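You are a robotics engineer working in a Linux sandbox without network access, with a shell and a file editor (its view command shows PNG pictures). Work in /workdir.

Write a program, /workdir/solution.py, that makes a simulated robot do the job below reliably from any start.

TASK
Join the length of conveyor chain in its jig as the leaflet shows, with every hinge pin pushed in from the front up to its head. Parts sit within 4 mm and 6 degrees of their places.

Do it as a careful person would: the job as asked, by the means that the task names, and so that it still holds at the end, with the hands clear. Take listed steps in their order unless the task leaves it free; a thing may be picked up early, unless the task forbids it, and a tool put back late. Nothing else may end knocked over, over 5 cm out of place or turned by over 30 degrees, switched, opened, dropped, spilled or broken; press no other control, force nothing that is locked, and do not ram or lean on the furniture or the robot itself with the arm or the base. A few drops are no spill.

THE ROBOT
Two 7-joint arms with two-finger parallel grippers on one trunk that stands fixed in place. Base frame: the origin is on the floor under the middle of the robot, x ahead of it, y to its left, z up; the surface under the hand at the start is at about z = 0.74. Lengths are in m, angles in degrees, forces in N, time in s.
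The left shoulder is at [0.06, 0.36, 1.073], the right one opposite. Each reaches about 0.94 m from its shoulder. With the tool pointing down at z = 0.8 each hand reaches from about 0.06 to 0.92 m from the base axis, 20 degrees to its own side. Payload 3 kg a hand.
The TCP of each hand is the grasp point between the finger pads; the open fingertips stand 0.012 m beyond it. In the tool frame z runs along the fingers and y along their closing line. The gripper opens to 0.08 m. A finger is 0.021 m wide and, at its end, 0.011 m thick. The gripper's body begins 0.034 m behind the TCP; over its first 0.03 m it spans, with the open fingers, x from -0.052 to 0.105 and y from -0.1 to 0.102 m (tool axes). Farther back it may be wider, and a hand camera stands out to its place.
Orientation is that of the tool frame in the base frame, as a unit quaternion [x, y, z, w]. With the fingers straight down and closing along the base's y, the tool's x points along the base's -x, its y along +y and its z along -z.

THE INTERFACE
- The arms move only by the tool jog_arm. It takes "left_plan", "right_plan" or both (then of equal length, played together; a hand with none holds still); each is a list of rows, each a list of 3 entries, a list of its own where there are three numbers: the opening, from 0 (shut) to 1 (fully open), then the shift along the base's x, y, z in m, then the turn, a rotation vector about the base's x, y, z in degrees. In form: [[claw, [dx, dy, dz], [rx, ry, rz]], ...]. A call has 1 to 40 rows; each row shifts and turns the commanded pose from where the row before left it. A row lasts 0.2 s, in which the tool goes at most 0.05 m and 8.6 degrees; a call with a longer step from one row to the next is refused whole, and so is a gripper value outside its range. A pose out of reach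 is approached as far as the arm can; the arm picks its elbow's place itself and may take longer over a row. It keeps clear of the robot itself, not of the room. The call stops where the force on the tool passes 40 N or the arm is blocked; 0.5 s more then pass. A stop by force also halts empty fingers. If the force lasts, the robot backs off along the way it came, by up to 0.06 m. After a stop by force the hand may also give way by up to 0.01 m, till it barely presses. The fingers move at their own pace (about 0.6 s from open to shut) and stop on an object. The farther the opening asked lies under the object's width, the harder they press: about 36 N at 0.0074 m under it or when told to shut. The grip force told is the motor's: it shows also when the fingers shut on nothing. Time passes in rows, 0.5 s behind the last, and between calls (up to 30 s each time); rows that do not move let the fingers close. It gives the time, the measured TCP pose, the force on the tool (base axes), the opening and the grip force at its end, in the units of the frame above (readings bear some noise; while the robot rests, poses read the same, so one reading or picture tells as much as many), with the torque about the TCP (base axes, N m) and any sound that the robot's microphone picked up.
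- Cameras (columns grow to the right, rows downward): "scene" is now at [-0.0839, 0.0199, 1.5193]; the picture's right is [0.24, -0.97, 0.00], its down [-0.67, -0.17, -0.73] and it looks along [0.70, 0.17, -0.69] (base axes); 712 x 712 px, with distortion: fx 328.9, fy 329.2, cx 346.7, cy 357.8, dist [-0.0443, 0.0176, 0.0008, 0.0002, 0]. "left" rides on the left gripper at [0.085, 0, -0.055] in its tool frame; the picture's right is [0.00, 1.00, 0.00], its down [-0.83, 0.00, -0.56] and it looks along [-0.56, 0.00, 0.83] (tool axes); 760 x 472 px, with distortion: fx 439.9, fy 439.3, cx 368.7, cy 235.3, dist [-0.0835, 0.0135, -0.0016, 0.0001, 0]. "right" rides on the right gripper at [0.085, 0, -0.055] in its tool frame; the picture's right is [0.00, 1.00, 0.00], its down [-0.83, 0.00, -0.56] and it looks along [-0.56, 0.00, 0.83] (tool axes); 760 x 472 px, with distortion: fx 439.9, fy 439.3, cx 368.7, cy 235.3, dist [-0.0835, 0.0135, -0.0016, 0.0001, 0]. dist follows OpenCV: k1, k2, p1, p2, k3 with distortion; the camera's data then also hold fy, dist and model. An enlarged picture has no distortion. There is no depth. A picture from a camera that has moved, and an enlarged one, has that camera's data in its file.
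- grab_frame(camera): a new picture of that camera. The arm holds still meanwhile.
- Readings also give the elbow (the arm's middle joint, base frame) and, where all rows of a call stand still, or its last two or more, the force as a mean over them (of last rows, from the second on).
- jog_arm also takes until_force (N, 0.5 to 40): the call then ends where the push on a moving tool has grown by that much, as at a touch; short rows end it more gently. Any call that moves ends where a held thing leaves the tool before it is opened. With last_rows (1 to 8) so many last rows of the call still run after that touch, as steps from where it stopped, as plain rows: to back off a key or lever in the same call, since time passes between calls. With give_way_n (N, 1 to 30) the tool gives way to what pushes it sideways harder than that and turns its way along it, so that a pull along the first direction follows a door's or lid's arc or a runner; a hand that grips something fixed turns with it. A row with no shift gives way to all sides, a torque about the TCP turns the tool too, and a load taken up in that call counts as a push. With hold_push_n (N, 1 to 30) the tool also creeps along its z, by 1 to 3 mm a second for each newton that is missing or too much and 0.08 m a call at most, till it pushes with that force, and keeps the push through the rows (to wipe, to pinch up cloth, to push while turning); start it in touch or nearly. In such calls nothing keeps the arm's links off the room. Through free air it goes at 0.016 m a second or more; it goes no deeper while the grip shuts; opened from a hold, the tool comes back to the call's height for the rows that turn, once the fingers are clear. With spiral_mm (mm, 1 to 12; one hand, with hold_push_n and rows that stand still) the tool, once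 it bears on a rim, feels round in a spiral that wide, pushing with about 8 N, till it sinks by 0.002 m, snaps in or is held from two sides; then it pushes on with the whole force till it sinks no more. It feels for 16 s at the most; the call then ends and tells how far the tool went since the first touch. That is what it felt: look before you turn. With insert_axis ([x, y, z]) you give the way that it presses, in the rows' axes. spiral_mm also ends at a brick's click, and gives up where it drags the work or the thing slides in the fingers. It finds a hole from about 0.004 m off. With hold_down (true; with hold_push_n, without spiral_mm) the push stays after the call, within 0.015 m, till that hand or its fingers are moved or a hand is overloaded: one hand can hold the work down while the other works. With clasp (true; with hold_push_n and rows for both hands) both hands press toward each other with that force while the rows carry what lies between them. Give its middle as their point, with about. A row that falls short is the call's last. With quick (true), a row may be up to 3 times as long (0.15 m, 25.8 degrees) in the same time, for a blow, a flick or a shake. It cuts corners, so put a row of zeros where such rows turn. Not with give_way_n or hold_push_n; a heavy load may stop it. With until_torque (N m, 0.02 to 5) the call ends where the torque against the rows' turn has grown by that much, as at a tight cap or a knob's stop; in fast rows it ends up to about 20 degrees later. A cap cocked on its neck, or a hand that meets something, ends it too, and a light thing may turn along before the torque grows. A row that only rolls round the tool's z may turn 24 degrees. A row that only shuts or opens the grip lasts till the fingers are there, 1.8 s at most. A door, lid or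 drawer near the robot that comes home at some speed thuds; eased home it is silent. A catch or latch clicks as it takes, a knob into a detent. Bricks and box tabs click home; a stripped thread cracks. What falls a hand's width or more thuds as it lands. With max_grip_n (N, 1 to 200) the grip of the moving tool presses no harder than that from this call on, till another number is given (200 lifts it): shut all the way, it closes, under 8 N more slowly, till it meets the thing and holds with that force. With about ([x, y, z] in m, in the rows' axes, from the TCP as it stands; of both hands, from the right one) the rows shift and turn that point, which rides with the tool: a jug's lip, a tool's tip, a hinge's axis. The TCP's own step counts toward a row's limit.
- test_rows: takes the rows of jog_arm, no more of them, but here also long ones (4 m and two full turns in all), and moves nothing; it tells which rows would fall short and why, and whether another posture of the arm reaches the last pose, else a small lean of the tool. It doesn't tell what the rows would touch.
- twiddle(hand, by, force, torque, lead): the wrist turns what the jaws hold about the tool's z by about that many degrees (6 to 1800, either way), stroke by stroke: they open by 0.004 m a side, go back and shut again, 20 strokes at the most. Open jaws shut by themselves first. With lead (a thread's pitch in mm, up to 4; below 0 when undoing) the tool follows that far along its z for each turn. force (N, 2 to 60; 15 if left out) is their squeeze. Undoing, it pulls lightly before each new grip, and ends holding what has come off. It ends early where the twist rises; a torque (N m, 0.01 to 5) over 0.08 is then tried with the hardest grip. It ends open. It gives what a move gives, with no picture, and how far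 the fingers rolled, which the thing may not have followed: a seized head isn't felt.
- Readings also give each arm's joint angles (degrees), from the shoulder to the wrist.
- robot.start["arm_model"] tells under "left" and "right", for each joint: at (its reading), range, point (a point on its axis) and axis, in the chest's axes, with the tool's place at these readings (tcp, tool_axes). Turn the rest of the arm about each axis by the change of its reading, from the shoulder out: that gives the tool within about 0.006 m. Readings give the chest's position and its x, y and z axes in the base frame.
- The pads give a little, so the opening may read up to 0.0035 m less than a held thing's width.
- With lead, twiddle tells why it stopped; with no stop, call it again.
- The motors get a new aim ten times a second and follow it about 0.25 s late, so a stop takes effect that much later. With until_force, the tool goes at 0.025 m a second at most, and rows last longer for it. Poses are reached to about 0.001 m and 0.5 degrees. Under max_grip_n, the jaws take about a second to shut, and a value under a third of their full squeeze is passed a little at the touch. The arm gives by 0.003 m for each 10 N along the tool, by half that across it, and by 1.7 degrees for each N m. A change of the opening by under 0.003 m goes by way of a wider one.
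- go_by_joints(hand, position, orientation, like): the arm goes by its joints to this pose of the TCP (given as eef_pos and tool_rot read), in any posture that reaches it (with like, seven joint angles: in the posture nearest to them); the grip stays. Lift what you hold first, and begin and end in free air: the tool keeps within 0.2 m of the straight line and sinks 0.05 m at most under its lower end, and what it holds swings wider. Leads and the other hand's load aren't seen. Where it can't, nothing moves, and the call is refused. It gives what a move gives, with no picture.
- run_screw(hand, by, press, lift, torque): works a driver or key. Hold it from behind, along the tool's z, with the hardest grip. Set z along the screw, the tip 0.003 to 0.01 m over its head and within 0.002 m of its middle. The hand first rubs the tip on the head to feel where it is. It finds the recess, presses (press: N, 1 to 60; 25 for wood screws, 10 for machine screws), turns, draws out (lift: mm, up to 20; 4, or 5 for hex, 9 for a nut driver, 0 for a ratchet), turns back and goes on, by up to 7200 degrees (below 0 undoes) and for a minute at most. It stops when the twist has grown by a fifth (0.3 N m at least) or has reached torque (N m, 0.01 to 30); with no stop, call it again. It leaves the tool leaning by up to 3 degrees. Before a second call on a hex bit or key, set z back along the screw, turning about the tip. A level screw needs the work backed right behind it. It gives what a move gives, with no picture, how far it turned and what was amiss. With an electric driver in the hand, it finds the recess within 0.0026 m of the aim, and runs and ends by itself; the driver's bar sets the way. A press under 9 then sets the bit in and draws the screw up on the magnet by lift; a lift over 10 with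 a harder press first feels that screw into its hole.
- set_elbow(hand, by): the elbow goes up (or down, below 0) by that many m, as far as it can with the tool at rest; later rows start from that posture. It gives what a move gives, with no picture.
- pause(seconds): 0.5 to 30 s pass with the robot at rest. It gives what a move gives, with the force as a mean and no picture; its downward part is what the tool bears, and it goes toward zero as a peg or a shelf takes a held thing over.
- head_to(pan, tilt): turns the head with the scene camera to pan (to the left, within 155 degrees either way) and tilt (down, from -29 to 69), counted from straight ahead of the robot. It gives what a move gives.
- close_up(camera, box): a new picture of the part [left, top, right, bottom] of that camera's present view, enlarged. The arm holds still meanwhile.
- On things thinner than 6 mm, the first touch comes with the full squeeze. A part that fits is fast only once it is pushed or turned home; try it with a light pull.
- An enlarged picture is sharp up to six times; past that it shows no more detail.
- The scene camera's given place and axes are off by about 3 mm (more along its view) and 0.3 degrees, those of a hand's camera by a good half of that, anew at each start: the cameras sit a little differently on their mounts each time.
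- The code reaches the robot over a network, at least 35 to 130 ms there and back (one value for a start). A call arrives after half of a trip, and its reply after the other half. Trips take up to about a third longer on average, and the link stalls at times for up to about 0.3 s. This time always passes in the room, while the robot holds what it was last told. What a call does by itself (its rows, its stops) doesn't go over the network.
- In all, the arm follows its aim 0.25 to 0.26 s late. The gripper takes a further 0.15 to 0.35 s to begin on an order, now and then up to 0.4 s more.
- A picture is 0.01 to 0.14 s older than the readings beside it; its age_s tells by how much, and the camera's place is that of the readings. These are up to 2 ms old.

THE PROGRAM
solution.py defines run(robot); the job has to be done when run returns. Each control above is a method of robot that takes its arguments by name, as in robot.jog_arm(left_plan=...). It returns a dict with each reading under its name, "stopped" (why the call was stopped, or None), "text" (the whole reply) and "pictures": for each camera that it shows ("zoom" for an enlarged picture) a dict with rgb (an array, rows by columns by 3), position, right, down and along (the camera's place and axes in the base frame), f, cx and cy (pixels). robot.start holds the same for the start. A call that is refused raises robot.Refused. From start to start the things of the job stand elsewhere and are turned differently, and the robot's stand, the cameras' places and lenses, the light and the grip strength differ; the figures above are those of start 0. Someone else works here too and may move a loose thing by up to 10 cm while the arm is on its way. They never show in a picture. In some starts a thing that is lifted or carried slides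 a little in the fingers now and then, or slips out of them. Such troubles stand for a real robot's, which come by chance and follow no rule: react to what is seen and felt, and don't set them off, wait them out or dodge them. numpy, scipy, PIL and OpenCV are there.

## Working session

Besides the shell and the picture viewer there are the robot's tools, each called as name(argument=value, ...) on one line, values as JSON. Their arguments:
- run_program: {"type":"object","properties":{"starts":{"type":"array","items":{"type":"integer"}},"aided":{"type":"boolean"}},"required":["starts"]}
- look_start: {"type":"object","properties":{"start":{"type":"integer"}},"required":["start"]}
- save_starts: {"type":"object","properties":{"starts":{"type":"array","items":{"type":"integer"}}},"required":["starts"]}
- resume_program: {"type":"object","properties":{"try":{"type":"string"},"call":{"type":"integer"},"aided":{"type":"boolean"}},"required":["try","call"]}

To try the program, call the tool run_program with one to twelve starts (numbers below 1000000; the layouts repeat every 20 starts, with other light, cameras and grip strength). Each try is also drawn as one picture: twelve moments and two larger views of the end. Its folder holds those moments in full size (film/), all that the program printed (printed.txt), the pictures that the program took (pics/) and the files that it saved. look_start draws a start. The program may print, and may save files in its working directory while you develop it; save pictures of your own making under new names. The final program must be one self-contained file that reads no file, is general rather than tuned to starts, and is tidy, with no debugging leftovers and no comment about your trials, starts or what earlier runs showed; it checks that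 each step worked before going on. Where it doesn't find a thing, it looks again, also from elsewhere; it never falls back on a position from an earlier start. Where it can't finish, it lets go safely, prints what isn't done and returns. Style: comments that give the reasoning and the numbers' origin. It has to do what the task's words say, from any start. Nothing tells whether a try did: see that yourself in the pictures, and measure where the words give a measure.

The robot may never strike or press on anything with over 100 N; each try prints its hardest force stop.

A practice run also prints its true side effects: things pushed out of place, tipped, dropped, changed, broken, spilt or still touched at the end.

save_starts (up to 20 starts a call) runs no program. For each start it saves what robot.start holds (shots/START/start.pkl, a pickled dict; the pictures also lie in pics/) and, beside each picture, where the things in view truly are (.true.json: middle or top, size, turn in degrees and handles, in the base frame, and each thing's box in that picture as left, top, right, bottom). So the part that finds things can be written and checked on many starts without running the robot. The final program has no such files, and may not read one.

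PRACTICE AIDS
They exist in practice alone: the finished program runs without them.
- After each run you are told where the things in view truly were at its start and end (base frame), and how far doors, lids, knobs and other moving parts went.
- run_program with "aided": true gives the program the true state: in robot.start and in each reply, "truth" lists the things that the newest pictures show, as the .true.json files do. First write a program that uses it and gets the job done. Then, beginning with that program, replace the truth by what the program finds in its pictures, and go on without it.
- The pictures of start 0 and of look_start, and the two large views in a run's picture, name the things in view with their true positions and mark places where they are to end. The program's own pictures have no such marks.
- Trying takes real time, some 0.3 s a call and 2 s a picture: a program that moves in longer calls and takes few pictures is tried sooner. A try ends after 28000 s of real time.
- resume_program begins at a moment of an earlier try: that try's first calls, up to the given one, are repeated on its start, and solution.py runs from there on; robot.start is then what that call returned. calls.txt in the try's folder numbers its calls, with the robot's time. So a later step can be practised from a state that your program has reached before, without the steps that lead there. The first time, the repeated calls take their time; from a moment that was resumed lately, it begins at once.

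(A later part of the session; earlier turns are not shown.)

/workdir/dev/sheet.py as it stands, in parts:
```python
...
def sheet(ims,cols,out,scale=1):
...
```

```bash
cd /workdir; head -82 runs/004*/printed.txt | cut -c1-170
```

```text
left move err [-0.6  2.2  1. ] [ 0.11  0.    0.  ] [4.4, 8.0, 7.9, 137.0, -2.0, 35.2, 13.9] [-0.3, -0.4, 0.6] [0.0, 1.0, 0.001, 0.0]
zero       [ 0  0  0] err [ 0.1  0.2  0. ] [-0.11  0.    0.  ] abs [-0.5  2.4  1. ] [ 0.  0.  0.] 0.7 [0.5, 0.0, -0.1]
zero       [ 0  0  0] err [ 0.  0.  0.] [ 0.  0.  0.] abs [-0.5  2.4  1. ] [ 0.  0.  0.] 0.8 [0.6, -0.3, 0.3]
zero       [ 0  0  0] err [ 0.  0.  0.] [ 0.  0.  0.] abs [-0.5  2.4  1. ] [ 0.  0.  0.] 0.8 [0.4, 0.1, 0.4]
x+         [ 0.05  0.    0.  ] err [ 0.05 -1.2   0.  ] [ 0.  0.  0.] abs [-0.4  1.2  1. ] [ 0.  0.  0.] 0.7 [0.1, 0.9, 0.2]
x+         [ 0.05  0.    0.  ] err [-0.15  0.1  -1.1 ] [ 0.  0.  0.] abs [-0.5  1.3 -0.1] [ 0.  0.  0.] 0.8 [-0.7, -0.5, 0.7]
x+         [ 0.05  0.    0.  ] err [ 0.75 -0.6  -0.1 ] [ 0.  0.  0.] abs [ 0.3  0.7 -0.2] [ 0.  0.  0.] 0.8 [-0.2, -0.2, 0.1]
x-         [-0.05  0.    0.  ] err [-0.05  0.3   0.3 ] [ 0.  0.  0.] abs [ 0.2  1.   0.1] [ 0.  0.  0.] 0.8 [0.0, 0.1, 0.1]
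x-         [-0.05  0.    0.  ] err [ 0.05  0.    0.  ] [ 0.  0.  0.] abs [ 0.2  1.   0.1] [ 0.  0.  0.] 0.7 [0.5, -0.4, 0.8]
x-         [-0.05  0.    0.  ] err [-0.05  0.    0.  ] [ 0.  0.  0.] abs [ 0.1  1.   0.1] [ 0.  0.  0.] 0.8 [-1.3, 0.2, 0.3]
x+         [ 0.2  0.   0. ] err [-0.2  0.   0. ] [ 0.  0.  0.] abs [ 0.1  1.   0.1] [ 0.  0.  0.] 0.8 [0.7, 0.2, 0.6]
x+         [ 0.2  0.   0. ] err [-0.2  0.   0. ] [ 0.  0.  0.] abs [ 0.1  1.   0.1] [ 0.  0.  0.] 0.7 [0.2, -0.3, 0.1]
x+         [ 0.2  0.   0. ] err [ 0.2 -1.1  0.2] [ 0.  0.  0.] abs [ 0.5 -0.1  0.3] [ 0.  0.  0.] 0.8 [0.1, -0.5, -0.5]
x-         [-0.2  0.   0. ] err [ 0.2  0.   0. ] [ 0.  0.  0.] abs [ 0.5 -0.1  0.3] [ 0.  0.  0.] 0.8 [0.5, -0.1, 1.1]
x-         [-0.2  0.   0. ] err [ 0.2  0.   0. ] [ 0.  0.  0.] abs [ 0.5 -0.1  0.3] [ 0.  0.  0.] 0.8 [-0.2, -0.5, -0.2]
x-         [-0.2  0.   0. ] err [-0.8  0.  -1.1] [ 0.  0.  0.] abs [-0.5 -0.1 -0.8] [ 0.  0.  0.] 0.7 [-0.1, 0.5, 0.7]
x+         [ 0.5  0.   0. ] err [ 0.6  0.1  0. ] [ 0.  0.  0.] abs [ 0.6  0.  -0.8] [ 0.  0.  0.] 0.8 [0.9, 1.5, 0.1]
x+         [ 0.5  0.   0. ] err [ 0.5  0.1  0.1] [ 0.  0.  0.] abs [ 1.6  0.1 -0.7] [ 0.  0.  0.] 0.8 [0.6, -0.1, -0.4]
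x+         [ 0.5  0.   0. ] err [-0.5 -0.1  0.1] [ 0.  0.  0.] abs [ 1.6  0.  -0.6] [ 0.  0.  0.] 0.7 [-0.3, 0.6, -1.5]
x-         [-0.5  0.   0. ] err [ 0.5  0.   0. ] [ 0.  0.  0.] abs [ 1.6  0.  -0.6] [ 0.  0.  0.] 0.8 [-0.5, -0.3, -0.5]
x-         [-0.5  0.   0. ] err [-0.5 -0.1  0. ] [ 0.  0.  0.] abs [ 0.6 -0.1 -0.6] [ 0.  0.  0.] 0.8 [0.7, 0.3, 0.2]
x-         [-0.5  0.   0. ] err [ 0.4  0.  -0.1] [ 0.  0.  0.] abs [ 0.5 -0.1 -0.7] [ 0.  0.  0.] 0.7 [0.1, 0.4, -0.7]
x+         [ 1.  0.  0.] err [-0.5  0.1 -0.3] [ 0.  0.  0.] abs [ 1.  0. -1.] [ 0.  0.  0.] 0.8 [1.1, -0.2, 0.0]
x+         [ 1.  0.  0.] err [ 0.1  0.1  0.2] [ 0.  0.  0.] abs [ 2.1  0.1 -0.8] [ 0.  0.  0.] 0.8 [0.2, -0.4, -1.0]
x+         [ 1.  0.  0.] err [-0.3  0.2 -0.2] [ 0.  0.  0.] abs [ 2.8  0.3 -1. ] [ 0.  0.  0.] 0.7 [0.1, -0.5, -1.1]
x-         [-1.  0.  0.] err [ 0.3 -0.2  0.2] [ 0.  0.  0.] abs [ 2.1  0.1 -0.8] [ 0.  0.  0.] 0.8 [-0.4, 0.6, 0.6]
x-         [-1.  0.  0.] err [ 0.2 -0.2  0.4] [ 0.  0.  0.] abs [ 1.3 -0.1 -0.4] [ 0.  0.  0.] 0.9 [0.6, -0.4, -0.2]
x-         [-1.  0.  0.] err [ 0.1  0.1  0.1] [ 0.  0.  0.] abs [ 0.4  0.  -0.3] [ 0.  0.  0.] 0.7 [0.1, -0.3, 0.3]
x+         [ 3.  0.  0.] err [-0.4  0.2 -0.2] [ 0.  0.  0.] abs [ 3.   0.2 -0.5] [ 0.  0.  0.] 0.8 [0.1, 0.8, 0.5]
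x+         [ 3.  0.  0.] err [ 0.   0.3  0.1] [ 0.  0.  0.] abs [ 6.   0.5 -0.4] [ 0.  0.  0.] 0.7 [-0.2, -0.6, 0.7]
x+         [ 3.  0.  0.] err [-0.5  0.1  0.8] [ 0.  0.  0.] abs [ 8.5  0.6  0.4] [ 0.  0.  0.] 0.8 [-0.8, -0.1, -0.4]
x-         [-3.  0.  0.] err [ 0.6 -0.5 -0.4] [ 0.  0.  0.] abs [ 6.1  0.1  0. ] [ 0.  0.  0.] 0.8 [-0.1, 0.2, 0.4]
x-         [-3.  0.  0.] err [-0.4 -0.2  0.2] [ 0.  0.  0.] abs [ 2.7 -0.1  0.2] [ 0.  0.  0.] 0.8 [0.7, -0.9, 0.4]
x-         [-3.  0.  0.] err [ 0.4  0.   0. ] [ 0.  0.  0.] abs [ 0.1 -0.1  0.2] [ 0.  0.  0.] 0.7 [-0.2, -0.3, 0.1]
x+         [ 10.   0.   0.] err [-1.4 -0.4 -0.9] [ 0.  0.  0.] abs [ 8.7 -0.5 -0.7] [ 0.  0.  0.] 0.8 [0.4, -0.4, 0.0]
x+         [ 10.   0.   0.] err [ 0.8 -0.4  0.3] [ 0.    0.11  0.  ] abs [19.5 -0.9 -0.4] [ 0.    0.11  0.  ] 0.8 [0.3, 1.1, -0.1]
x+         [ 10.   0.   0.] err [-0.4  0.6  0.8] [ 0.  0.  0.] abs [29.1 -0.3  0.4] [ 0.    0.11  0.  ] 0.7 [-0.2, 0.1, 0.1]
x-         [-10.   0.   0.] err [-0.4 -0.5 -0.6] [ 0.   -0.23  0.  ] abs [18.7 -0.8 -0.2] [ 0.   -0.11  0.  ] 0.8 [-0.7, -0.6, 0.7]
x-         [-10.   0.   0.] err [ 1.1  0.6 -0.1] [ 0.    0.11  0.  ] abs [ 9.8 -0.2 -0.3] [ 0.  0.  0.] 0.8 [0.5, 1.5, 0.4]
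x-         [-10.   0.   0.] err [ 0.2 -0.5 -0.1] [ 0.   -0.11  0.  ] abs [ 0.  -0.7 -0.4] [ 0.   -0.11  0.  ] 0.8 [-0.9, -0.9, 0.5]
x+         [ 40.   0.   0.] err [-0.6 -0.6 -1.3] [ 0.    0.23  0.  ] abs [39.4 -1.3 -1.7] [ 0.    0.11  0.  ] 0.9 [-0.5, -0.1, -0.1]
x+         [ 40.   0.   0.] err [-0.1  2.3  1.2] [ 0.  0.  0.] abs [79.3  1.  -0.5] [ 0.    0.11  0.  ] 0.7 [0.0, -0.9, 0.4]
x+         [ 40.   0.   0.] err [-0.9 -0.2  0.4] [ 0.  0.  0.] abs [118.4   0.8  -0.1] [ 0.    0.11  0.  ] 0.8 [-0.6, 0.7, 0.3]
x-         [-40.   0.   0.] err [ 1.5  0.  -0.9] [ 0.   -0.23  0.  ] abs [79.9  0.8 -1. ] [ 0.   -0.11  0.  ] 0.8 [0.4, -0.2, -0.8]
x-         [-40.   0.   0.] err [ 0.1 -0.8  1. ] [ 0.  0.  0.] abs [ 40.   0.   0.] [ 0.   -0.11  0.  ] 0.9 [0.0, 0.0, -0.2]
x-         [-40.   0.   0.] err [ 0.   0.6 -0.7] [ 0.   -0.11  0.  ] abs [ 0.   0.6 -0.7] [ 0.   -0.23  0.  ] 0.8 [-0.2, -0.2, -0.8]
z          [ 0.  0.  1.] err [ 0.5  0.  -0.2] [ 0.    0.23  0.  ] abs [ 0.5  0.6  0.1] [ 0.  0.  0.] 0.7 [0.2, 0.1, -0.6]
z          [ 0.  0.  1.] err [-0.3  0.   0.5] [ 0.  0.  0.] abs [ 0.2  0.6  1.6] [ 0.  0.  0.] 0.8 [-0.4, 0.1, 0.9]
z          [ 0.  0.  1.] err [ 0.1 -0.9  0. ] [ 0.  0.  0.] abs [ 0.3 -0.3  2.6] [ 0.  0.  0.] 0.8 [-0.3, 0.5, 0.1]
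z          [ 0.  0.  1.] err [ 0.1 -0.1  0.5] [ 0.  0.  0.] abs [ 0.4 -0.4  4.1] [ 0.  0.  0.] 0.8 [-0.7, -0.4, -0.1]
rot        [ 0  0  0] err [ 0.   0.   0.1] [ 0.   0.  -0.3] abs [ 0.4 -0.4  4.2] [ 0.  0.  0.] 0.8 [0.3, -0.1, -0.7]
rot        [ 0  0  0] err [ 0.  0.  0.] [ 0.    0.    0.16] abs [ 0.4 -0.4  4.2] [ 0.    0.    0.46] 0.8 [-0.1, -0.6, -0.2]
rot        [ 0  0  0] err [ 0.   0.1  0. ] [ 0.    0.    0.27] abs [ 0.4 -0.3  4.2] [ 0.    0.    1.03] 0.7 [1.6, 0.5, 0.0]
rot        [ 0  0  0] err [ 0.  0.  0.] [ 0.   0.  -0.3] abs [ 0.4 -0.3  4.2] [ 0.    0.    1.03] 0.8 [-0.2, 0.3, -0.6]
claw       [ 0  0  0] err [ 0.  0.  0.] [ 0.  0.  0.] abs [ 0.4 -0.3  4.2] [ 0.    0.    1.03] 1.2 [-0.2, 0.0, -0.2]
claw       [ 0  0  0] err [ 0.  0.  0.] [ 0.  0.  0.] abs [ 0.4 -0.3  4.2] [ 0.    0.    1.03] 1.1 [0.3, -0.2, -0.6]
claw       [ 0  0  0] err [ 0.  0.  0.] [ 0.  0.  0.] abs [ 0.4 -0.3  4.2] [ 0.    0.    1.03] 1.1 [-0.3, -0.3, 0.3]
claw       [ 0  0  0] err [ 0.  0.  0.] [ 0.  0.  0.] abs [ 0.4 -0.3  4.2] [ 0.    0.    1.03] 0.9 [0.3, 0.3, 0.6]
multi      [ 0.  3.  0.] err [-0.4  0.1 -0.2] [ 0.  0.  0.] abs [ 0.   2.8  4. ] [ 0.    0.    1.03] 2.2 [0.2, -0.4, 0.2]
multi      [ 0.  3.  0.] err [ 0.   0.1  0.1] [ 0.  0.  0.] abs [ 0.   5.9  4.1] [ 0.    0.    1.03] 1.8 [0.2, 0.4, 0.7]
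multi      [ 0.  3.  0.] err [-0.4 -0.7 -0.6] [ 0.  0.  0.] abs [-0.4  8.2  3.5] [ 0.    0.    1.03] 1.8 [0.0, 1.2, -0.3]
multi      [ 0.  3.  0.] err [ 0.4  1.2 -0.1] [ 0.  0.  0.] abs [  0.   12.4   3.4] [ 0.    0.    1.03] 1.8 [0.6, 0.3, -0.8]
multi0     [ 0. -3.  0.] err [ 0.5 -0.2  0.2] [ 0.  0.  0.] abs [ 0.5  9.2  3.6] [ 0.    0.    1.03] 1.5 [-0.2, -0.4, -0.7]
multi0     [ 0. -3.  0.] err [ 0.2  0.4  0.3] [ 0.  0.  0.] abs [ 0.7  6.6  3.9] [ 0.    0.    1.03] 1.6 [0.8, -0.2, 0.9]
multi0     [ 0. -3.  0.] err [ 0.5 -0.1  0.1] [ 0.  0.  0.] abs [ 1.2  3.5  4. ] [ 0.    0.    1.03] 1.5 [0.1, 0.5, 0.0]
multi0     [ 0. -3.  0.] err [-1.  -0.4  0.1] [ 0.  0.  0.] abs [ 0.2  0.1  4.1] [ 0.    0.    1.03] 1.6 [0.2, -0.2, -0.6]
until      [ 0.  1.  0.] err [ 0.   0.   0.1] [ 0.  0.  0.] abs [ 0.2  1.1  4.2] [ 0.    0.    1.03] 1.0 [0.9, 0.6, -0.1]
until      [ 0.  1.  0.] err [-0.2  0.3 -0.3] [ 0.  0.  0.] abs [ 0.   2.4  3.9] [ 0.    0.    1.03] 1.0 [-0.4, 0.3, -0.4]
until      [ 0.  1.  0.] err [-0.1 -0.2  0.1] [ 0.  0.  0.] abs [-0.1  3.2  4. ] [ 0.    0.    1.03] 0.9 [0.7, -0.1, -0.7]
until      [ 0.  1.  0.] err [ 0.1  0.   0.2] [ 0.  0.  0.] abs [ 0.   4.2  4.2] [ 0.    0.    1.03] 1.0 [1.0, 0.2, -0.7]
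until      [ 0.  0. -8.] err [-0.7 -0.4 -0.1] [ 0.  0.  0.] abs [-0.7  3.8 -3.9] [ 0.    0.    1.03] 1.0 [0.3, 0.5, -0.3]
until      [ 0.  0. -8.] err [ 0.6  0.3 -1.1] [ 0.  0.  0.] abs [ -0.1   4.1 -13. ] [ 0.    0.    1.03] 1.0 [0.4, -0.2, 0.1]
until      [ 0.  0. -8.] err [ 0.4 -0.1  0.8] [ 0.  0.  0.] abs [  0.3   4.  -20.2] [ 0.    0.    1.03] 1.0 [-0.2, -0.8, 0.2]
until      [ 0.  0. -8.] err [-0.8  0.   0.8] [ 0.  0.  0.] abs [ -0.5   4.  -27.4] [ 0.    0.    1.03] 1.0 [-0.5, 0.2, 0.2]
give       [ 0.  0.  4.] err [-0.1  0.1 -0.5] [ 0.  0.  0.] abs [ -0.6   4.1 -23.9] [ 0.    0.    1.03] 0.9 [0.2, 0.1, 0.0]
give       [ 0.  0.  4.] err [-0.1  0.1  0.5] [ 0.  0.  0.] abs [ -0.7   4.2 -19.4] [ 0.    0.    1.03] 1.0 [-0.5, 0.0, 0.9]
give       [ 0.  0.  4.] err [ 0.3 -0.1 -0.1] [ 0.  0.  0.] abs [ -0.4   4.1 -15.5] [ 0.    0.    1.03] 1.0 [0.3, 0.2, -0.2]
clock: 73.6
left_eef_pos: [0.5496, 0.2541, 0.8843]
left_tool_rot: [-0.009, 1.0, 0.0, 0.0]
left_force: [-0.3, -0.8, -0.2]
left_mean force: [-0.05, 0.04, -0.09]
```

View /workdir/dev/a.png

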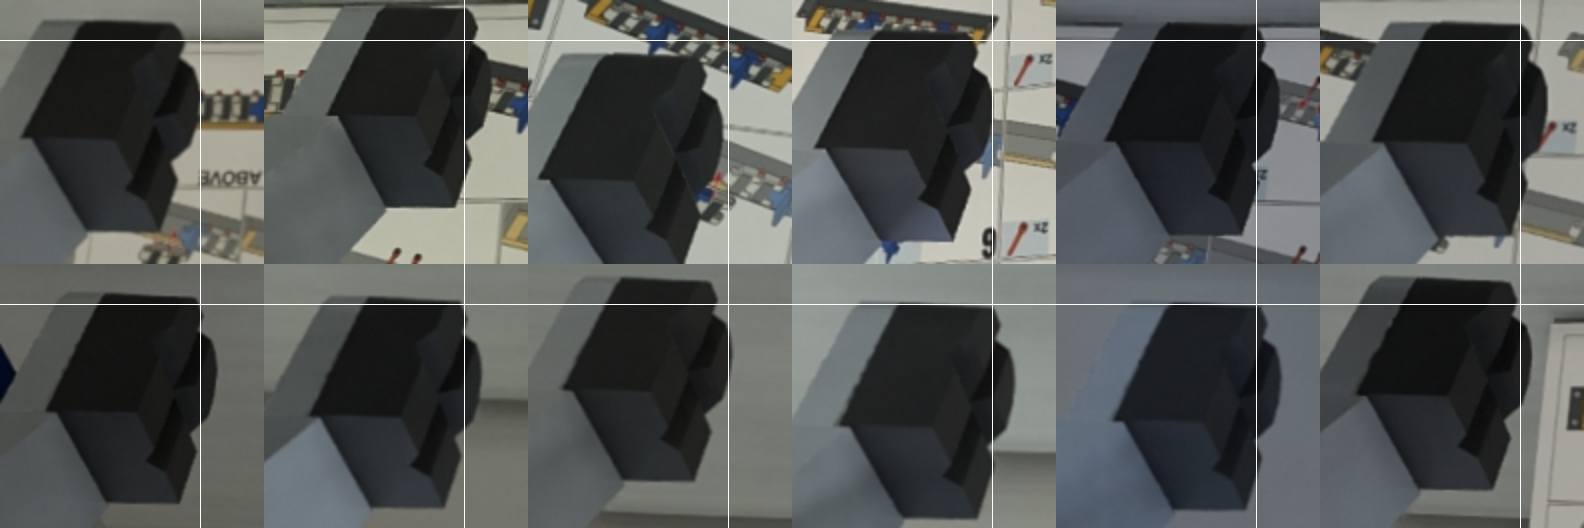

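```bash
cd /workdir; cat > dev/vis0.py <<'E'
import numpy as np, cv2
from scipy.spatial import ConvexHull
from scipy.spatial.transform import Rotation as Rot
MM=1e-3
def pose(p=(0,0,0),R=None):
    T=np.eye(4); T[:3,3]=p
    if R is not None: T[:3,:3]=R
    return T
def twist(x): return pose(x[:3],Rot.from_rotvec(x[3:6]).as_matrix())
def apply(T,P): return np.asarray(P)@T[:3,:3].T+T[:3,3]
inv=np.linalg.inv
class Solid:
    def __init__(s,pts,bevel=0.,edges=True):
        s.pts=np.asarray(pts,float)*MM; s.bevel=bevel*MM
        hull=ConvexHull(s.pts); eq=hull.equations
        s.planes=np.unique(np.round(eq,7),axis=0)
        E=[]
        for i,(tri,nb) in enumerate(zip(hull.simplices,hull.neighbors)):
            for k in range(3):
                j=nb[k]
                if j>i and eq[i,:3]@eq[j,:3]<0.9999:
                    a,b=np.delete(tri,k); E.append([s.pts[a],s.pts[b],eq[i,:3],eq[j,:3]])
        s.edges=np.array(E)
    def hides(s,P,eye,margin=0.):
        d=eye-P; num=P@s.planes[:,:3].T+s.planes[:,3]-margin; den=d@s.planes[:,:3].T
        t=-num/np.where(np.abs(den)<1e-12,1e-12,den)
        lo=np.where(den<0,t,0).max(1); hi=np.where(den>=0,t,1).min(1)
        return np.maximum(lo,0)<np.minimum(hi,1)
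    def outline(s,eye,step):
        a,b,n1,n2=s.edges.transpose(1,0,2)
        f1=((eye-a)*n1).sum(1)>0; f2=((eye-a)*n2).sum(1)>0
        sharp=(n1*n2).sum(1)<0.8; L=np.linalg.norm(b-a,axis=1)
        idx=np.nonzero((f1^f2)|(sharp&f1&f2))[0]
        n=np.maximum(1,(L[idx]/step).astype(int)); e=np.repeat(idx,n)
        fr=np.concatenate([(np.arange(k)+.5)/k for k in n])
        P=a[e]+(b-a)[e]*fr[:,None]; T=((b-a)/L[:,None])[e]
        sil=(f1^f2)[e]; bis=(n1+n2)[e]; bis/=np.linalg.norm(bis,axis=1)[:,None]
        m=np.cross(T,eye-P); m/=np.linalg.norm(m,axis=1)[:,None]; m*=np.sign((m*bis).sum(1))[:,None]
        m=np.where(sil[:,None],m,bis)
        c=1+(n1*n2).sum(1)[e]
        Q=P+s.bevel*sharp[e][:,None]*(m-(n1+n2)[e]/c[:,None])
        return P,Q,T,m,sil
def box(x,y,z,**k): return Solid([(a,b,c) for a in x for b in y for c in z],**k)
class View:
    def __init__(s,pic):
        s.rgb=pic['rgb']; s.f=pic['f']; s.c=np.array([pic['cx'],pic['cy']])
        U,_,V=np.linalg.svd(np.array([pic['right'],pic['down'],pic['along']]).T)
        s.T=pose(pic['position'],U@V); s.cache={}
    def project(s,P,T=None):
        T=s.T if T is None else T
        q=(P-T[:3,3])@T[:3,:3]
        return s.c+s.f*q[...,:2]/q[...,2:]
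    def feat(s,kind):
        if kind not in s.cache:
            im=cv2.GaussianBlur(s.rgb.astype(np.float32),(0,0),0.8); r,g,b=im.transpose(2,0,1)
            s.cache[kind]={'yellow':(r+g)/2-b,'red':r-(g+b)/2,'blue':b-(r+g)/2,'grey':(r+g+b)/3}[kind]
        return s.cache[kind]
def find_edges(view,Tc,T,solids,others,kind,reach,step=2*MM,only_sil=False,thr=1.5):
    eye=apply(inv(T),Tc[:3,3])
    P,Q,D,M,sil=[np.concatenate(x) for x in zip(*[s.outline(eye,step) for s in solids])]
    ok=sil.copy() if only_sil else np.ones(len(P),bool)
    for s in solids+others: ok&=~s.hides(P+M*0.3*MM,eye)
    Q,D,M,sil=Q[ok],D[ok],M[ok],sil[ok]
    uv=view.project(apply(T,Q),Tc); t=view.project(apply(T,Q+D*1e-4),Tc)-uv; t/=np.linalg.norm(t,axis=1)[:,None]
    n=t[:,::-1]*[1,-1]; n*=np.sign(((view.project(apply(T,Q+M*1e-4),Tc)-uv)*n).sum(1)+1e-12)[:,None]
    scale=view.f/np.linalg.norm(eye-Q,axis=1)
    if not len(Q): return Q,uv,n,scale
    k=int(max(3,reach*np.median(scale)))+1; off=np.arange(-k-1,k+2)
    g=(uv[:,None,None]+off[None,:,None,None]*n[:,None,None]+np.array([-2,0,2])[None,None,:,None]*t[:,None,None]).astype(np.float32)
    H,W=view.rgb.shape[:2]; ins=((g>1)&(g<[W-2,H-2])).all((1,2,3))
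    pr=cv2.remap(view.feat(kind),g[...,0].reshape(len(Q),-1),g[...,1].reshape(len(Q),-1),cv2.INTER_LINEAR).reshape(len(Q),-1,3).mean(2)
    d=(pr[:,:-2]-pr[:,2:])/2
    if kind=='grey': d=np.abs(d)
    else: d=np.where(sil[:,None],d,np.abs(d))
    peak=(d[:,1:-1]>=d[:,:-2])&(d[:,1:-1]>d[:,2:]); o=off[2:-2]
    j=(d[:,1:-1]*peak*np.exp(-(o/k)**2)).argmax(1); i=np.arange(len(Q))
    a,b,c=d[i,j],d[i,j+1],d[i,j+2]
    good=ins&peak[i,j]&(b>thr)
    sh=o[j]+0.5*(a-c)/np.minimum(a-2*b+c,-1e-6)
    return Q[good],(uv+sh[:,None]*n)[good],n[good],scale[good]
E
cat > dev/measure.py <<'E'
import sys; sys.path.insert(0,'/workdir/dev')
from vis0 import *
import pickle
from scipy.optimize import least_squares
np.set_printoptions(precision=2,suppress=True,linewidth=200)
S={i:pickle.load(open(f'/workdir/runs/003_start1/snap{i:03d}.pkl','rb')) for i in range(1,33)}
V={i:View(s['pic']) for i,s in S.items()}
def rz(a): return Rot.from_euler('z',a,degrees=True).as_matrix()
def jig(d):
    L,ts,W,tr,hr,tl,tw,th,tv,hs,bv,ts2,vb=d
    return [box((-ts,0),(-W,-vb),(0,hs),bevel=bv),box((-ts,L+ts2),(0,tr),(0,hr),bevel=bv),box((0,tl),(-tv-tw/2,-tv+tw/2),(0,th),bevel=bv),box((L,L+ts2),(-W,-vb),(0,hs),bevel=bv)]
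def lug(sg,y,h,r,pitch,bl,**k):
    a=np.linspace(-np.pi/2,np.pi/2,13)
    pr=[(sg*(pitch/2+r*np.cos(t)),h/2+h/2*np.sin(t)) for t in a]+[(sg*bl/2,0),(sg*bl/2,h)]
    return Solid([(x,yy,z) for x,z in pr for yy in y],**k)
def link(d,fl=False):
    W,bl,h,r,tw,gap,pl,pw,ph,ft,fw,fh,bv=d
    s=[box((-bl/2,bl/2),(-W/2,W/2),(0,h),bevel=bv),lug(1,(-tw/2,tw/2),h,r,40,bl,bevel=bv),lug(-1,(gap/2,W/2),h,r,40,bl,bevel=bv),lug(-1,(-W/2,-gap/2),h,r,40,bl,bevel=bv)]
    s.append(box((-ft/2,ft/2),(-fw/2,fw/2),(h,fh),bevel=bv) if fl else box((-pl/2,pl/2),(-pw/2,pw/2),(h,ph),bevel=bv))
    return s
x=np.array([0,0,0,0,0,0,0,  679,178,770,-90, 522,209,-101,568,331,2,740,  337,20,56,12,8,14.5,24,8,28,8,.5,20,.3,  56,24,15,7.5,27,28,18,48,16.5,5,55,45,.4],float)
names='cx cy cz rx ry rz df jx jy jz jyaw px py pyaw fx fy fyaw table L ts W tr hr tl tw th tv hs bv ts2 vb LW bl h r tw gap pl pw ph ft fw fh lbv'.split()
def scene(x):
    J=(pose(x[7:10]*MM,rz(x[10])),jig(x[18:31]),'yellow')
    P=(pose(np.r_[x[11:13],x[17]]*MM,rz(x[13])),link(x[31:]),'grey')
    F=(pose(np.r_[x[14:16],x[17]]*MM,rz(x[16])),link(x[31:],True),'blue')
    return J,P,F
use=[(2,0),(4,0),(10,0),(12,0),(14,0),(8,0),(2,1),(2,2)]+[(i,1) for i in range(15,20)]+[(i,2) for i in range(20,24)]
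def cam(x,v): return v.T@twist(np.r_[x[:3]*MM,np.radians(x[3:6])])
def run(x,free,reach,draw=False):
    sc=scene(x); obs=[]; ims=[]
    bed=box((-20,357),(-56,12),(-30,-0.1))
    for i,k in use:
        T,sol,kind=sc[k]; v=V[i]
        Q,uv,n,scale=find_edges(v,cam(x,v),T,sol,[bed] if k==0 else [],kind,reach*MM,step=1.5*MM,only_sil=k==0,thr=1.)
        if len(Q): obs.append((i,k,Q,uv,n,scale))
        if draw:
            im=v.rgb[:,:,::-1].copy()
            for p in v.project(apply(T,Q),cam(x,v)): cv2.circle(im,tuple((p*16).astype(int)),16,(0,0,255),-1,cv2.LINE_AA,4)
            for p in uv: cv2.circle(im,tuple((p*16).astype(int)),12,(0,255,0),-1,cv2.LINE_AA,4)
            ims.append(im)
    # shape changes move the points: displace each with its nearest vertices
    def moved(x2):
        sc2=scene(x2); out=[]
        for (i,k,Q,uv,n,scale),w in zip(obs,WT):
            e0,fr,si,ei=w; T,sol,_=sc2[k]
            pts=np.concatenate([s.pts for s in sol]); 
            dP=(pts-e0)[si]*(1-fr[:,None])+(pts-e0)[ei]*fr[:,None]
            q=V[i].project(apply(T,Q+dP),cam(x2,V[i])); q=V[i].c+(q-V[i].c)*(1+x2[6]/100)
            out.append(((q-uv)*n).sum(1)/scale/MM)
        return out
    WT=[]
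    for (i,k,Q,uv,n,scale) in obs:
        sol=sc[k][1]; pts=np.concatenate([s.pts for s in sol]); A=[];B=[];o=0
        for s in sol:
            for e in s.edges:
                A.append(o+np.abs(s.pts-e[0]).sum(1).argmin());B.append(o+np.abs(s.pts-e[1]).sum(1).argmin())
            o+=len(s.pts)
        A=np.array(A);B=np.array(B); d=pts[B]-pts[A]
        fr=np.clip(((Q[:,None]-pts[A])*d).sum(2)/(d*d).sum(1),0,1); dist=np.linalg.norm(pts[A]+fr[...,None]*d-Q[:,None],axis=2); j=dist.argmin(1)
        WT.append((pts,fr[np.arange(len(Q)),j],A[j],B[j]))
    for it in range(3):
        r=np.concatenate(moved(x)); J=[]
        for f in free:
            x2=x.copy(); x2[f]+=0.01; J.append((np.concatenate(moved(x2))-r)/0.01)
        J=np.array(J).T; w=1/(1+(r/(reach/4))**2)
        dx=-np.linalg.solve(J.T@(J*w[:,None])+0.05*np.eye(len(free)),J.T@(w*r)); x=x.copy(); x[free]+=dx
    print(reach,'med',np.array([np.median(np.abs(r)) for r in moved(x)]),sum(len(o[2]) for o in obs))
    if draw:
        from sheet import sheet; sheet([ims[i] for i in (0,1,3,4,9,15)],2,'/workdir/dev/a.png')
    return x
if __name__=='__main__':
    base=[0,1,2,3,4,5]+list(range(7,17))
    x=run(x,[7,8,9,10,18],12); x=run(x,[7,8,9,10,18],6); x=run(x,base+[18],4); x=run(x,base+[18],3)
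    allp=[i for i in range(len(x)) if names[i] not in('bv','lbv','df','vb')]
    for r in (2,1.2,0.8,0.6): x=run(x,allp,r)
    x=run(x,allp,0.6,True)
    print({n:round(float(v),2) for n,v in zip(names,x)} , dict(zip(names[18:31],x[18:31].round(2).tolist())))
    np.save('/workdir/dev/x.npy',x)
E
time python3 dev/measure.py
```

```text
12 med [1.19 2.03 2.35 2.94 1.17 3.82 1.9  1.23 0.91 1.01 1.28 0.93 1.14 0.73 0.73 1.41 0.99] 4762
6 med [0.48 0.52 0.59 1.15 1.98 3.5  1.1  1.07 0.93 0.9  1.23 0.83 1.06 0.63 0.66 0.87 0.86] 4874
4 med [0.43 0.57 0.47 0.29 0.19 2.3  0.4  0.7  0.35 0.2  0.36 0.27 0.64 0.15 0.22 0.21 0.21] 4805
3 med [0.38 0.56 0.45 0.24 0.31 2.36 0.28 0.72 0.37 0.13 0.27 0.25 0.59 0.16 0.17 0.17 0.2 ] 4789
2 med [0.17 0.18 0.08 0.11 0.14 0.31 0.52 0.32 0.16 0.21 0.21 0.45 0.11 0.15 0.16 0.15] 4775
1.2 med [0.14 0.18 0.05 0.1  0.07 0.22 0.3  0.53 0.27 0.15 0.19 0.17 0.21 0.1  0.1  0.15 0.15] 4679
0.8 med [0.13 0.18 0.05 0.08 0.06 0.21 0.3  0.51 0.25 0.13 0.16 0.14 0.22 0.08 0.07 0.15 0.14] 4672
0.6 med [0.12 0.18 0.05 0.09 0.05 0.21 0.31 0.53 0.21 0.11 0.13 0.11 0.2  0.08 0.06 0.14 0.14] 4550
0.6 med [0.12 0.18 0.06 0.09 0.04 0.22 0.32 0.53 0.22 0.11 0.13 0.08 0.17 0.07 0.06 0.14 0.14] 4543
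{'cx': -0.42, 'cy': -0.27, 'cz': 0.58, 'rx': 0.12, 'ry': 0.32, 'rz': -0.23, 'df': 0.0, 'jx': 674.49, 'jy': 169.47, 'jz': 771.93, 'jyaw': -90.07, 'px': 520.44, 'py': 209.1, 'pyaw': -101.0, 'fx': 566.42, 'fy': 332.11, 'fyaw': 2.01, 'table': 740.29, 'L': 336.04, 'ts': 20.91, 'W': 57.67, 'tr': 9.32, 'hr': 3.36, 'tl': 15.1, 'tw': 26.87, 'th': 3.5, 'tv': 29.44, 'hs': 3.8, 'bv': 0.5, 'ts2': 19.74, 'vb': 0.3, 'LW': 55.63, 'bl': 23.85, 'h': 14.63, 'r': 7.27, 'gap': 27.66, 'pl': 18.07, 'pw': 47.62, 'ph': 16.47, 'ft': 5.67, 'fw': 55.1, 'fh': 43.76, 'lbv': 0.4} {'L': 336.04, 'ts': 20.91, 'W': 57.67, 'tr': 9.32, 'hr': 3.36, 'tl': 15.1, 'tw': 24.77, 'th': 3.5, 'tv': 29.44, 'hs': 3.8, 'bv': 0.5, 'ts2': 19.74, 'vb': 0.3}
real	0m13.467s
user	0m14.247s
sys	0m1.393s
```

View /workdir/dev/a.png

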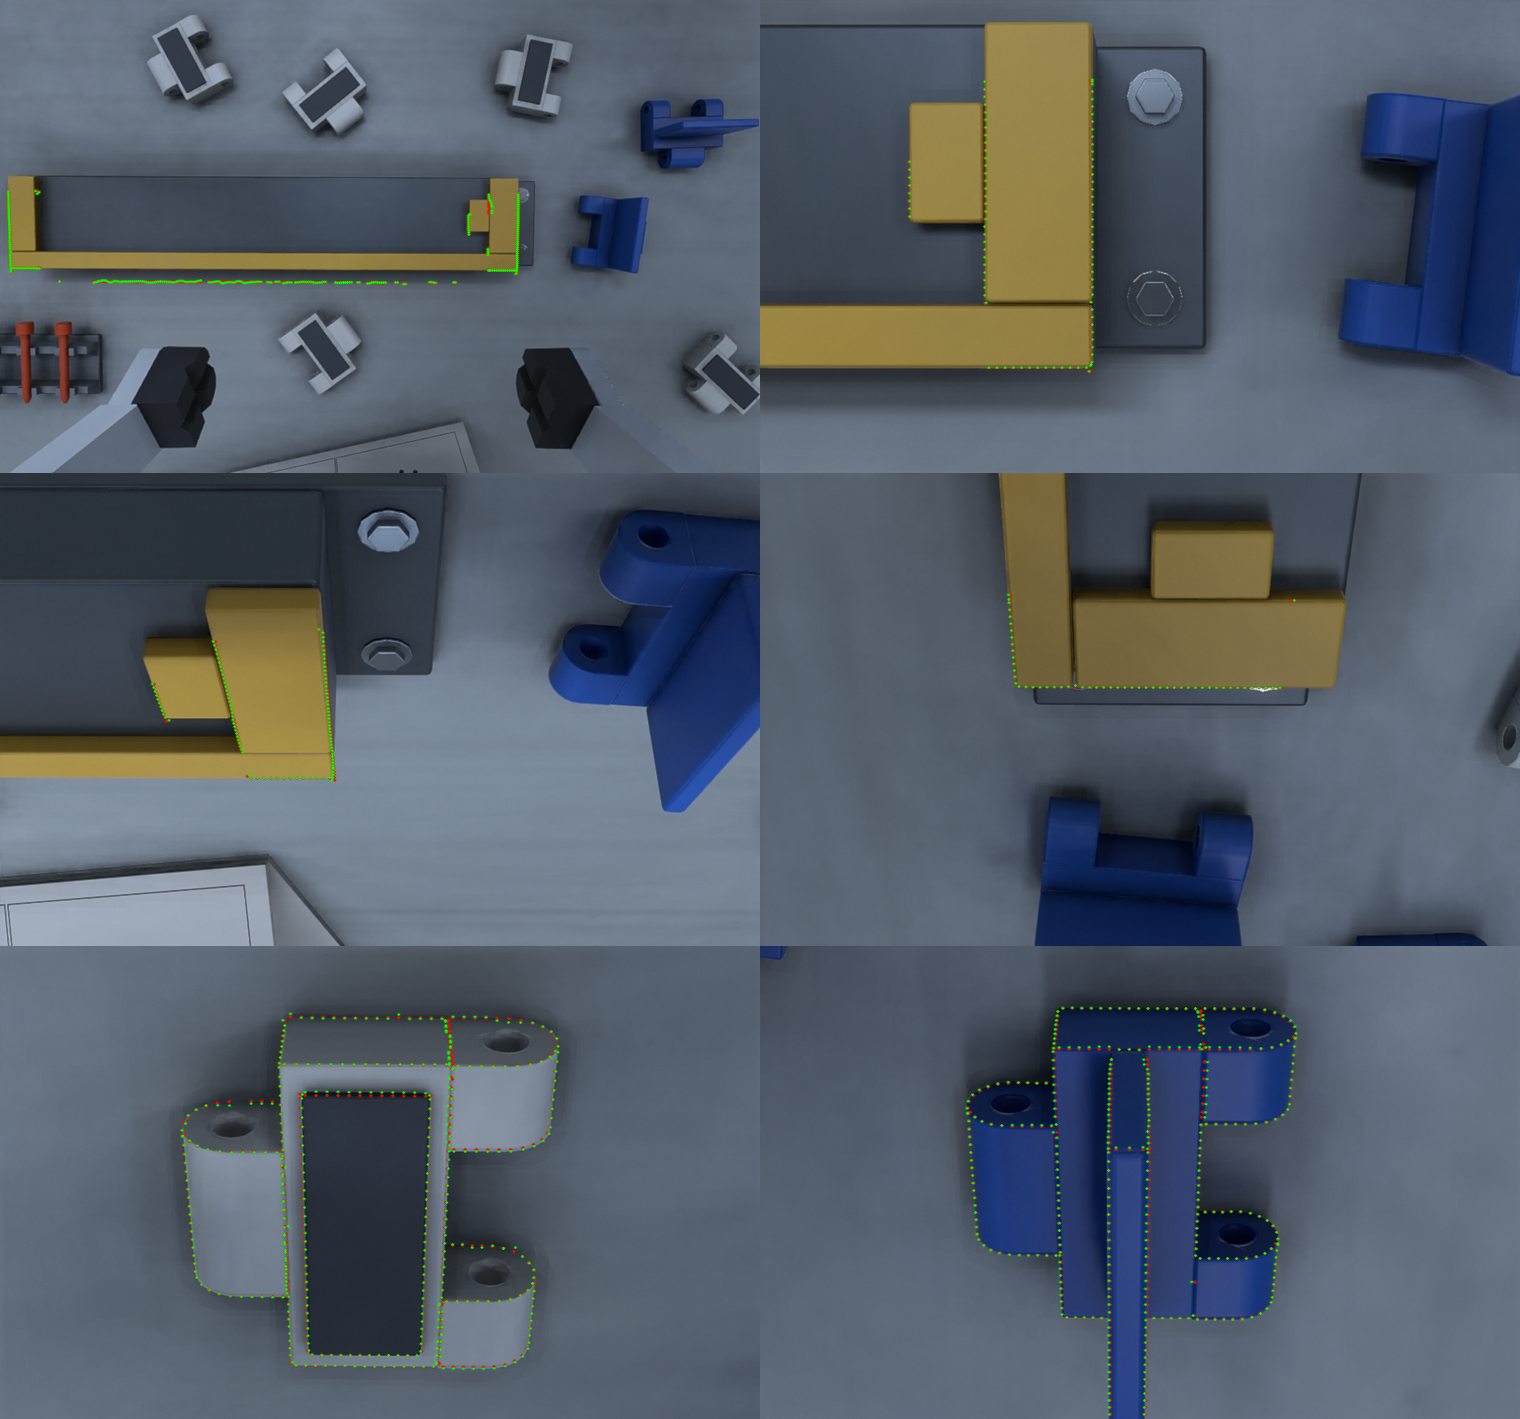

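```bash
cd /workdir; sed -i 's/679,178,770,-90/663,169,770,-90/; s/x=run(x,\[7,8,9,10,18\],12); //' dev/measure.py; python3 dev/measure.py
```

```text
6 med [0.32 0.25 0.5  0.55 0.3  0.18 1.1  1.07 0.93 0.9  1.23 0.83 1.06 0.63 0.66 0.87 0.86] 5706
4 med [0.18 0.36 0.46 0.43 0.3  0.04 0.43 0.69 0.33 0.19 0.33 0.29 0.58 0.15 0.24 0.22 0.21] 5684
3 med [0.15 0.37 0.43 0.43 0.25 0.03 0.28 0.73 0.36 0.17 0.24 0.27 0.49 0.16 0.19 0.19 0.21] 5715
2 med [0.04 0.11 0.06 0.1  0.16 0.06 0.3  0.57 0.31 0.15 0.2  0.22 0.43 0.11 0.16 0.16 0.14] 5700
1.2 med [0.03 0.12 0.05 0.08 0.13 0.05 0.27 0.54 0.28 0.14 0.19 0.17 0.22 0.1  0.1  0.14 0.15] 5517
0.8 med [0.04 0.1  0.05 0.07 0.13 0.03 0.26 0.51 0.28 0.12 0.17 0.16 0.23 0.08 0.06 0.13 0.14] 5513
0.6 med [0.04 0.1  0.05 0.07 0.12 0.02 0.26 0.5  0.24 0.12 0.16 0.14 0.19 0.07 0.05 0.12 0.13] 5372
0.6 med [0.04 0.09 0.06 0.06 0.12 0.02 0.26 0.5  0.25 0.12 0.16 0.13 0.18 0.07 0.05 0.12 0.13] 5357
{'cx': -0.23, 'cy': -0.48, 'cz': 0.34, 'rx': 0.07, 'ry': 0.27, 'rz': -0.27, 'df': 0.0, 'jx': 661.93, 'jy': 169.3, 'jz': 771.58, 'jyaw': -90.02, 'px': 520.47, 'py': 209.11, 'pyaw': -100.95, 'fx': 566.41, 'fy': 332.11, 'fyaw': 2.05, 'table': 740.3, 'L': 339.88, 'ts': 21.16, 'W': 56.19, 'tr': 12.35, 'hr': 4.16, 'tl': 14.85, 'tw': 26.91, 'th': 4.23, 'tv': 28.32, 'hs': 3.85, 'bv': 0.5, 'ts2': 19.94, 'vb': 0.3, 'LW': 55.71, 'bl': 23.9, 'h': 14.6, 'r': 7.3, 'gap': 27.69, 'pl': 18.27, 'pw': 48.23, 'ph': 15.42, 'ft': 5.69, 'fw': 55.16, 'fh': 43.79, 'lbv': 0.4} {'L': 339.88, 'ts': 21.16, 'W': 56.19, 'tr': 12.35, 'hr': 4.16, 'tl': 14.85, 'tw': 23.7, 'th': 4.23, 'tv': 28.32, 'hs': 3.85, 'bv': 0.5, 'ts2': 19.94, 'vb': 0.3}
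```

View /workdir/dev/a.png

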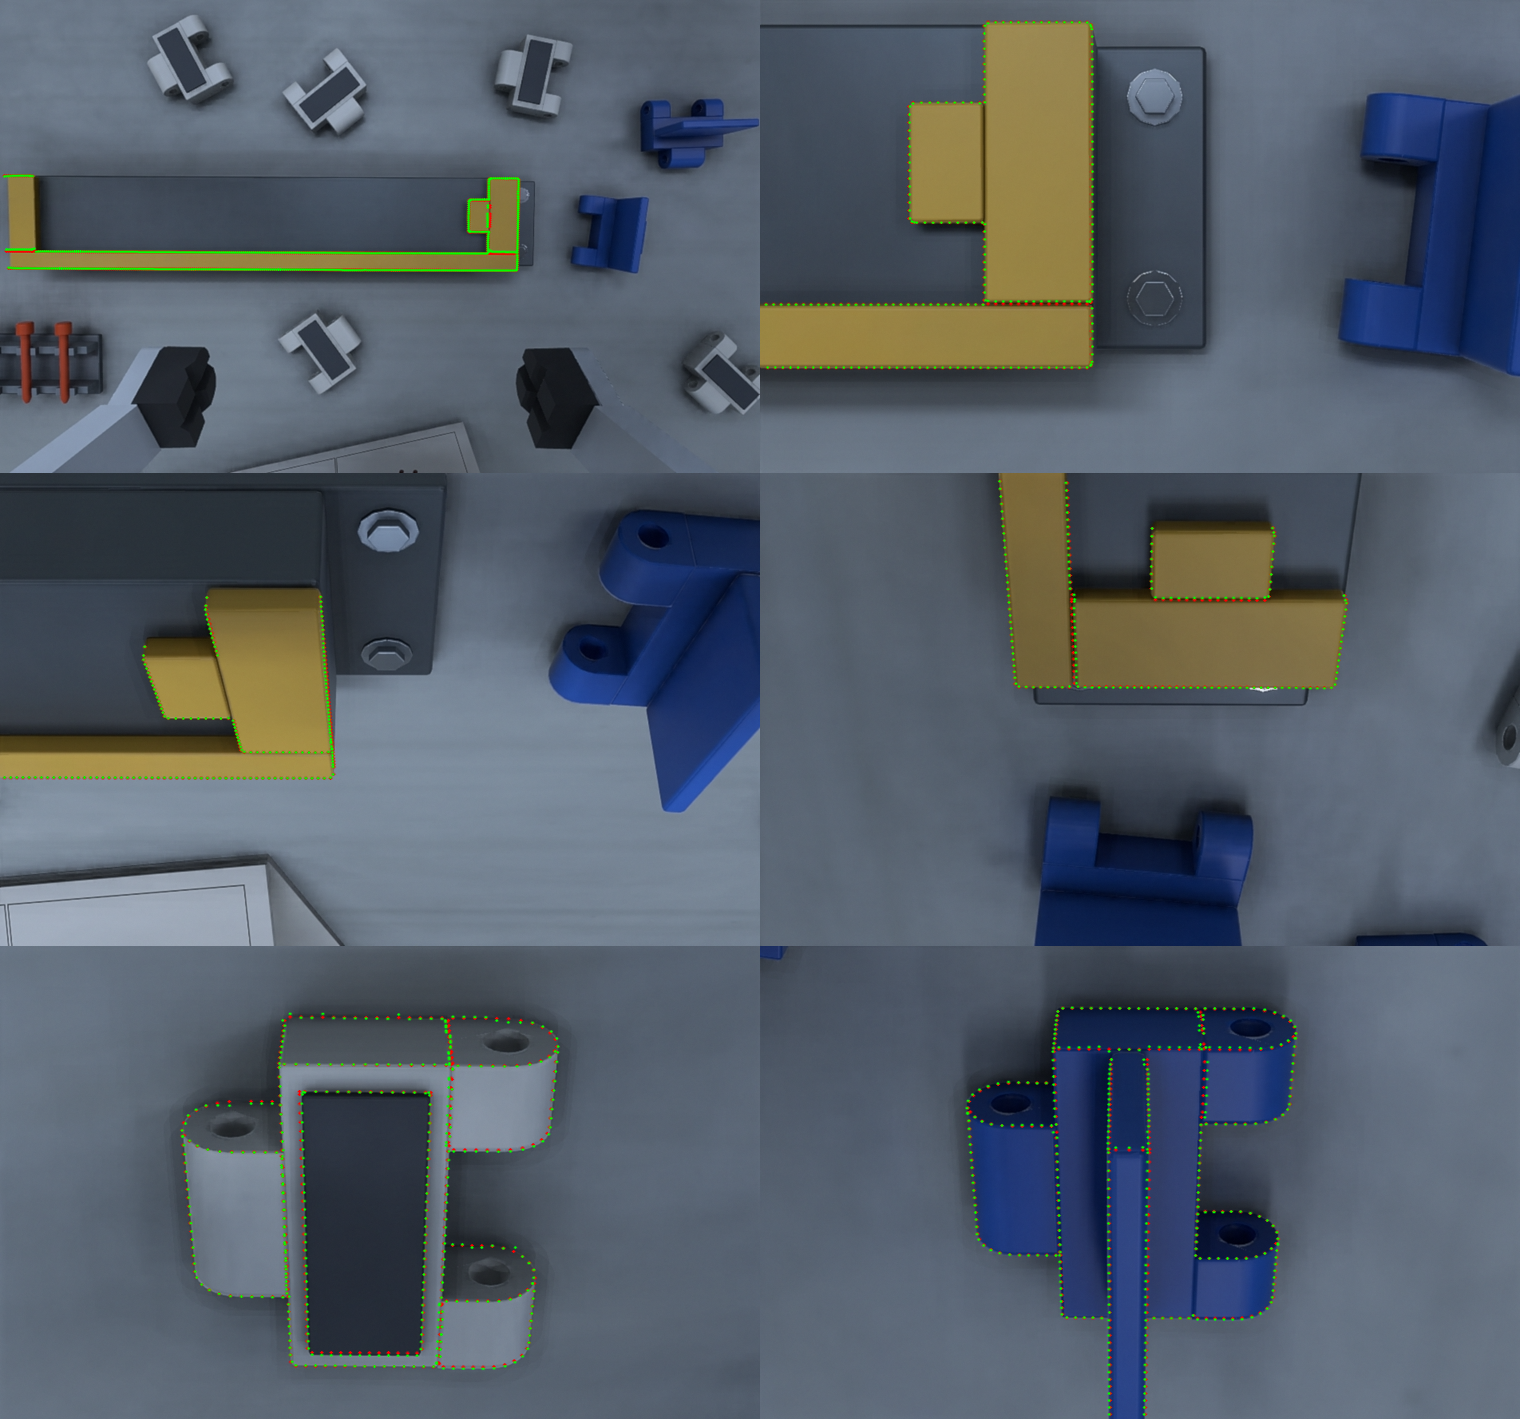

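```bash
cd /workdir; sed -i 's/\[bed\] if k==0 else \[\]/[]/; s/337,20,56,12,8,14.5,24,8,28,8,.5,20,.3/336,21,56,12,6,15,24,6,28.3,6,.5,20,.3/; s/x=run(x,\[7,8,9,10,18\],6);/x=run(x,[7,8,9,10],3);/' dev/measure.py; sed -i 's/(2,1),(2,2)\]/]/; s/(0,1,3,4,9,15)/(0,1,3,4,8,13)/' dev/measure.py; python3 dev/measure.py | tail -2
cat > dev/m2.py <<'E'
from measure import *
x=np.load('/workdir/dev/x.npy')
def onplane(v,uv,T,axis,val,c=True):
    Tc=inv(T)@(cam(x,v) if c else v.T); d=Tc[:3,:3]@np.r_[(np.array(uv)-v.c)/v.f,1]
    return (Tc[:3,3]+d*(val*MM-Tc[axis,3])/d[axis])/MM
J,P,F=scene(x)
v=V[22]
for uv in [(471,1501-1419),(511,1501-1419),(491,1491-1419),(491,1511-1419)]: print('hole',onplane(v,uv,F[0],1,28),onplane(v,uv,F[0],1,-28))
v=V[23]
for uv in [(1232-760,1549-1419),(1272-760,1549-1419),(1252-760,1531-1419),(1252-760,1567-1419)]: print('hole',onplane(v,uv,F[0],1,28),onplane(v,uv,F[0],1,-28))
v=V[32]; I=np.eye(4)
for n,uv in dict(tip=(934,1197),tipa=(936,1189),tipb=(936,1206),conea=(962,1179),coneb=(962,1217),under=(1289,1197),top=(1353,1197),ha=(1320,1163),hb=(1320,1232),sa=(1130,1180),sb=(1130,1217)).items():
    print(n,onplane(v,(uv[0]-760,uv[1]-946),I,2,763,False))
for n,uv in dict(r1=(1181,1162),r2=(1220,1162),r3=(971,1162),r4=(1010,1162)).items(): print(n,onplane(v,(uv[0]-760,uv[1]-946),I,2,764,False))
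v=V[4]
for n,uv in dict(plate_corner=(445,47),plate_corner2=(445,348)).items(): print(n,onplane(v,uv,J[0],2,-26))
E
cd dev; python3 m2.py
```

```text
0.6 med [0.04 0.08 0.08 0.07 0.1  0.02 0.17 0.11 0.17 0.07 0.18 0.07 0.05 0.1  0.13] 4919
{'cx': -0.01, 'cy': -0.54, 'cz': 0.07, 'rx': 0.05, 'ry': 0.21, 'rz': -0.27, 'df': 0.0, 'jx': 662.07, 'jy': 169.26, 'jz': 770.43, 'jyaw': -90.01, 'px': 520.38, 'py': 209.13, 'pyaw': -101.02, 'fx': 566.45, 'fy': 332.1, 'fyaw': 2.01, 'table': 740.14, 'L': 337.75, 'ts': 21.16, 'W': 56.31, 'tr': 12.26, 'hr': 5.29, 'tl': 14.82, 'tw': 26.83, 'th': 5.44, 'tv': 28.47, 'hs': 5.02, 'bv': 0.5, 'ts2': 19.11, 'vb': 0.3, 'LW': 55.72, 'bl': 23.84, 'h': 14.89, 'r': 7.35, 'gap': 27.72, 'pl': 18.07, 'pw': 47.72, 'ph': 16.74, 'ft': 5.66, 'fw': 55.24, 'fh': 43.95, 'lbv': 0.4} {'L': 337.75, 'ts': 21.16, 'W': 56.31, 'tr': 12.26, 'hr': 5.29, 'tl': 14.82, 'tw': 23.69, 'th': 5.44, 'tv': 28.47, 'hs': 5.02, 'bv': 0.5, 'ts2': 19.11, 'vb': 0.3}
hole [ -26.53   28.   -100.82] [-16.71 -28.     7.79]
hole [ -36.86   28.   -100.94] [-23.26 -28.     7.71]
hole [ -32.13   28.   -106.54] [-20.27 -28.     4.16]
hole [-31.26  28.   -95.37] [-19.71 -28.    11.24]
hole [-21.29  28.   -24.75] [-16.85 -28.     7.89]
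hole [-30.1   28.   -24.81] [-23.78 -28.     7.85]
hole [-25.84  28.   -29.38] [-20.43 -28.     4.24]
hole [-25.55  28.   -20.23] [-20.2  -28.    11.44]
tip [ 783.01 -247.88  763.  ]
tipa [ 782.58 -249.4   763.  ]
tipb [ 782.84 -246.17  763.  ]
conea [ 778.41 -251.28  763.  ]
coneb [ 778.93 -244.05  763.  ]
under [ 727.71 -248.02  763.  ]
top [ 717.73 -248.04  763.  ]
ha [ 723.41 -254.37  763.  ]
hb [ 722.3  -241.25  763.  ]
sa [ 752.5  -251.16  763.  ]
sb [ 752.49 -244.12  763.  ]
r1 [ 744.75 -255.16  764.  ]
r2 [ 738.82 -255.18  764.  ]
r3 [ 776.67 -255.08  764.  ]
r4 [ 770.74 -255.09  764.  ]
plate_corner [-46.12 -57.18 -26.  ]
plate_corner2 [-46.19  12.06 -26.  ]
```

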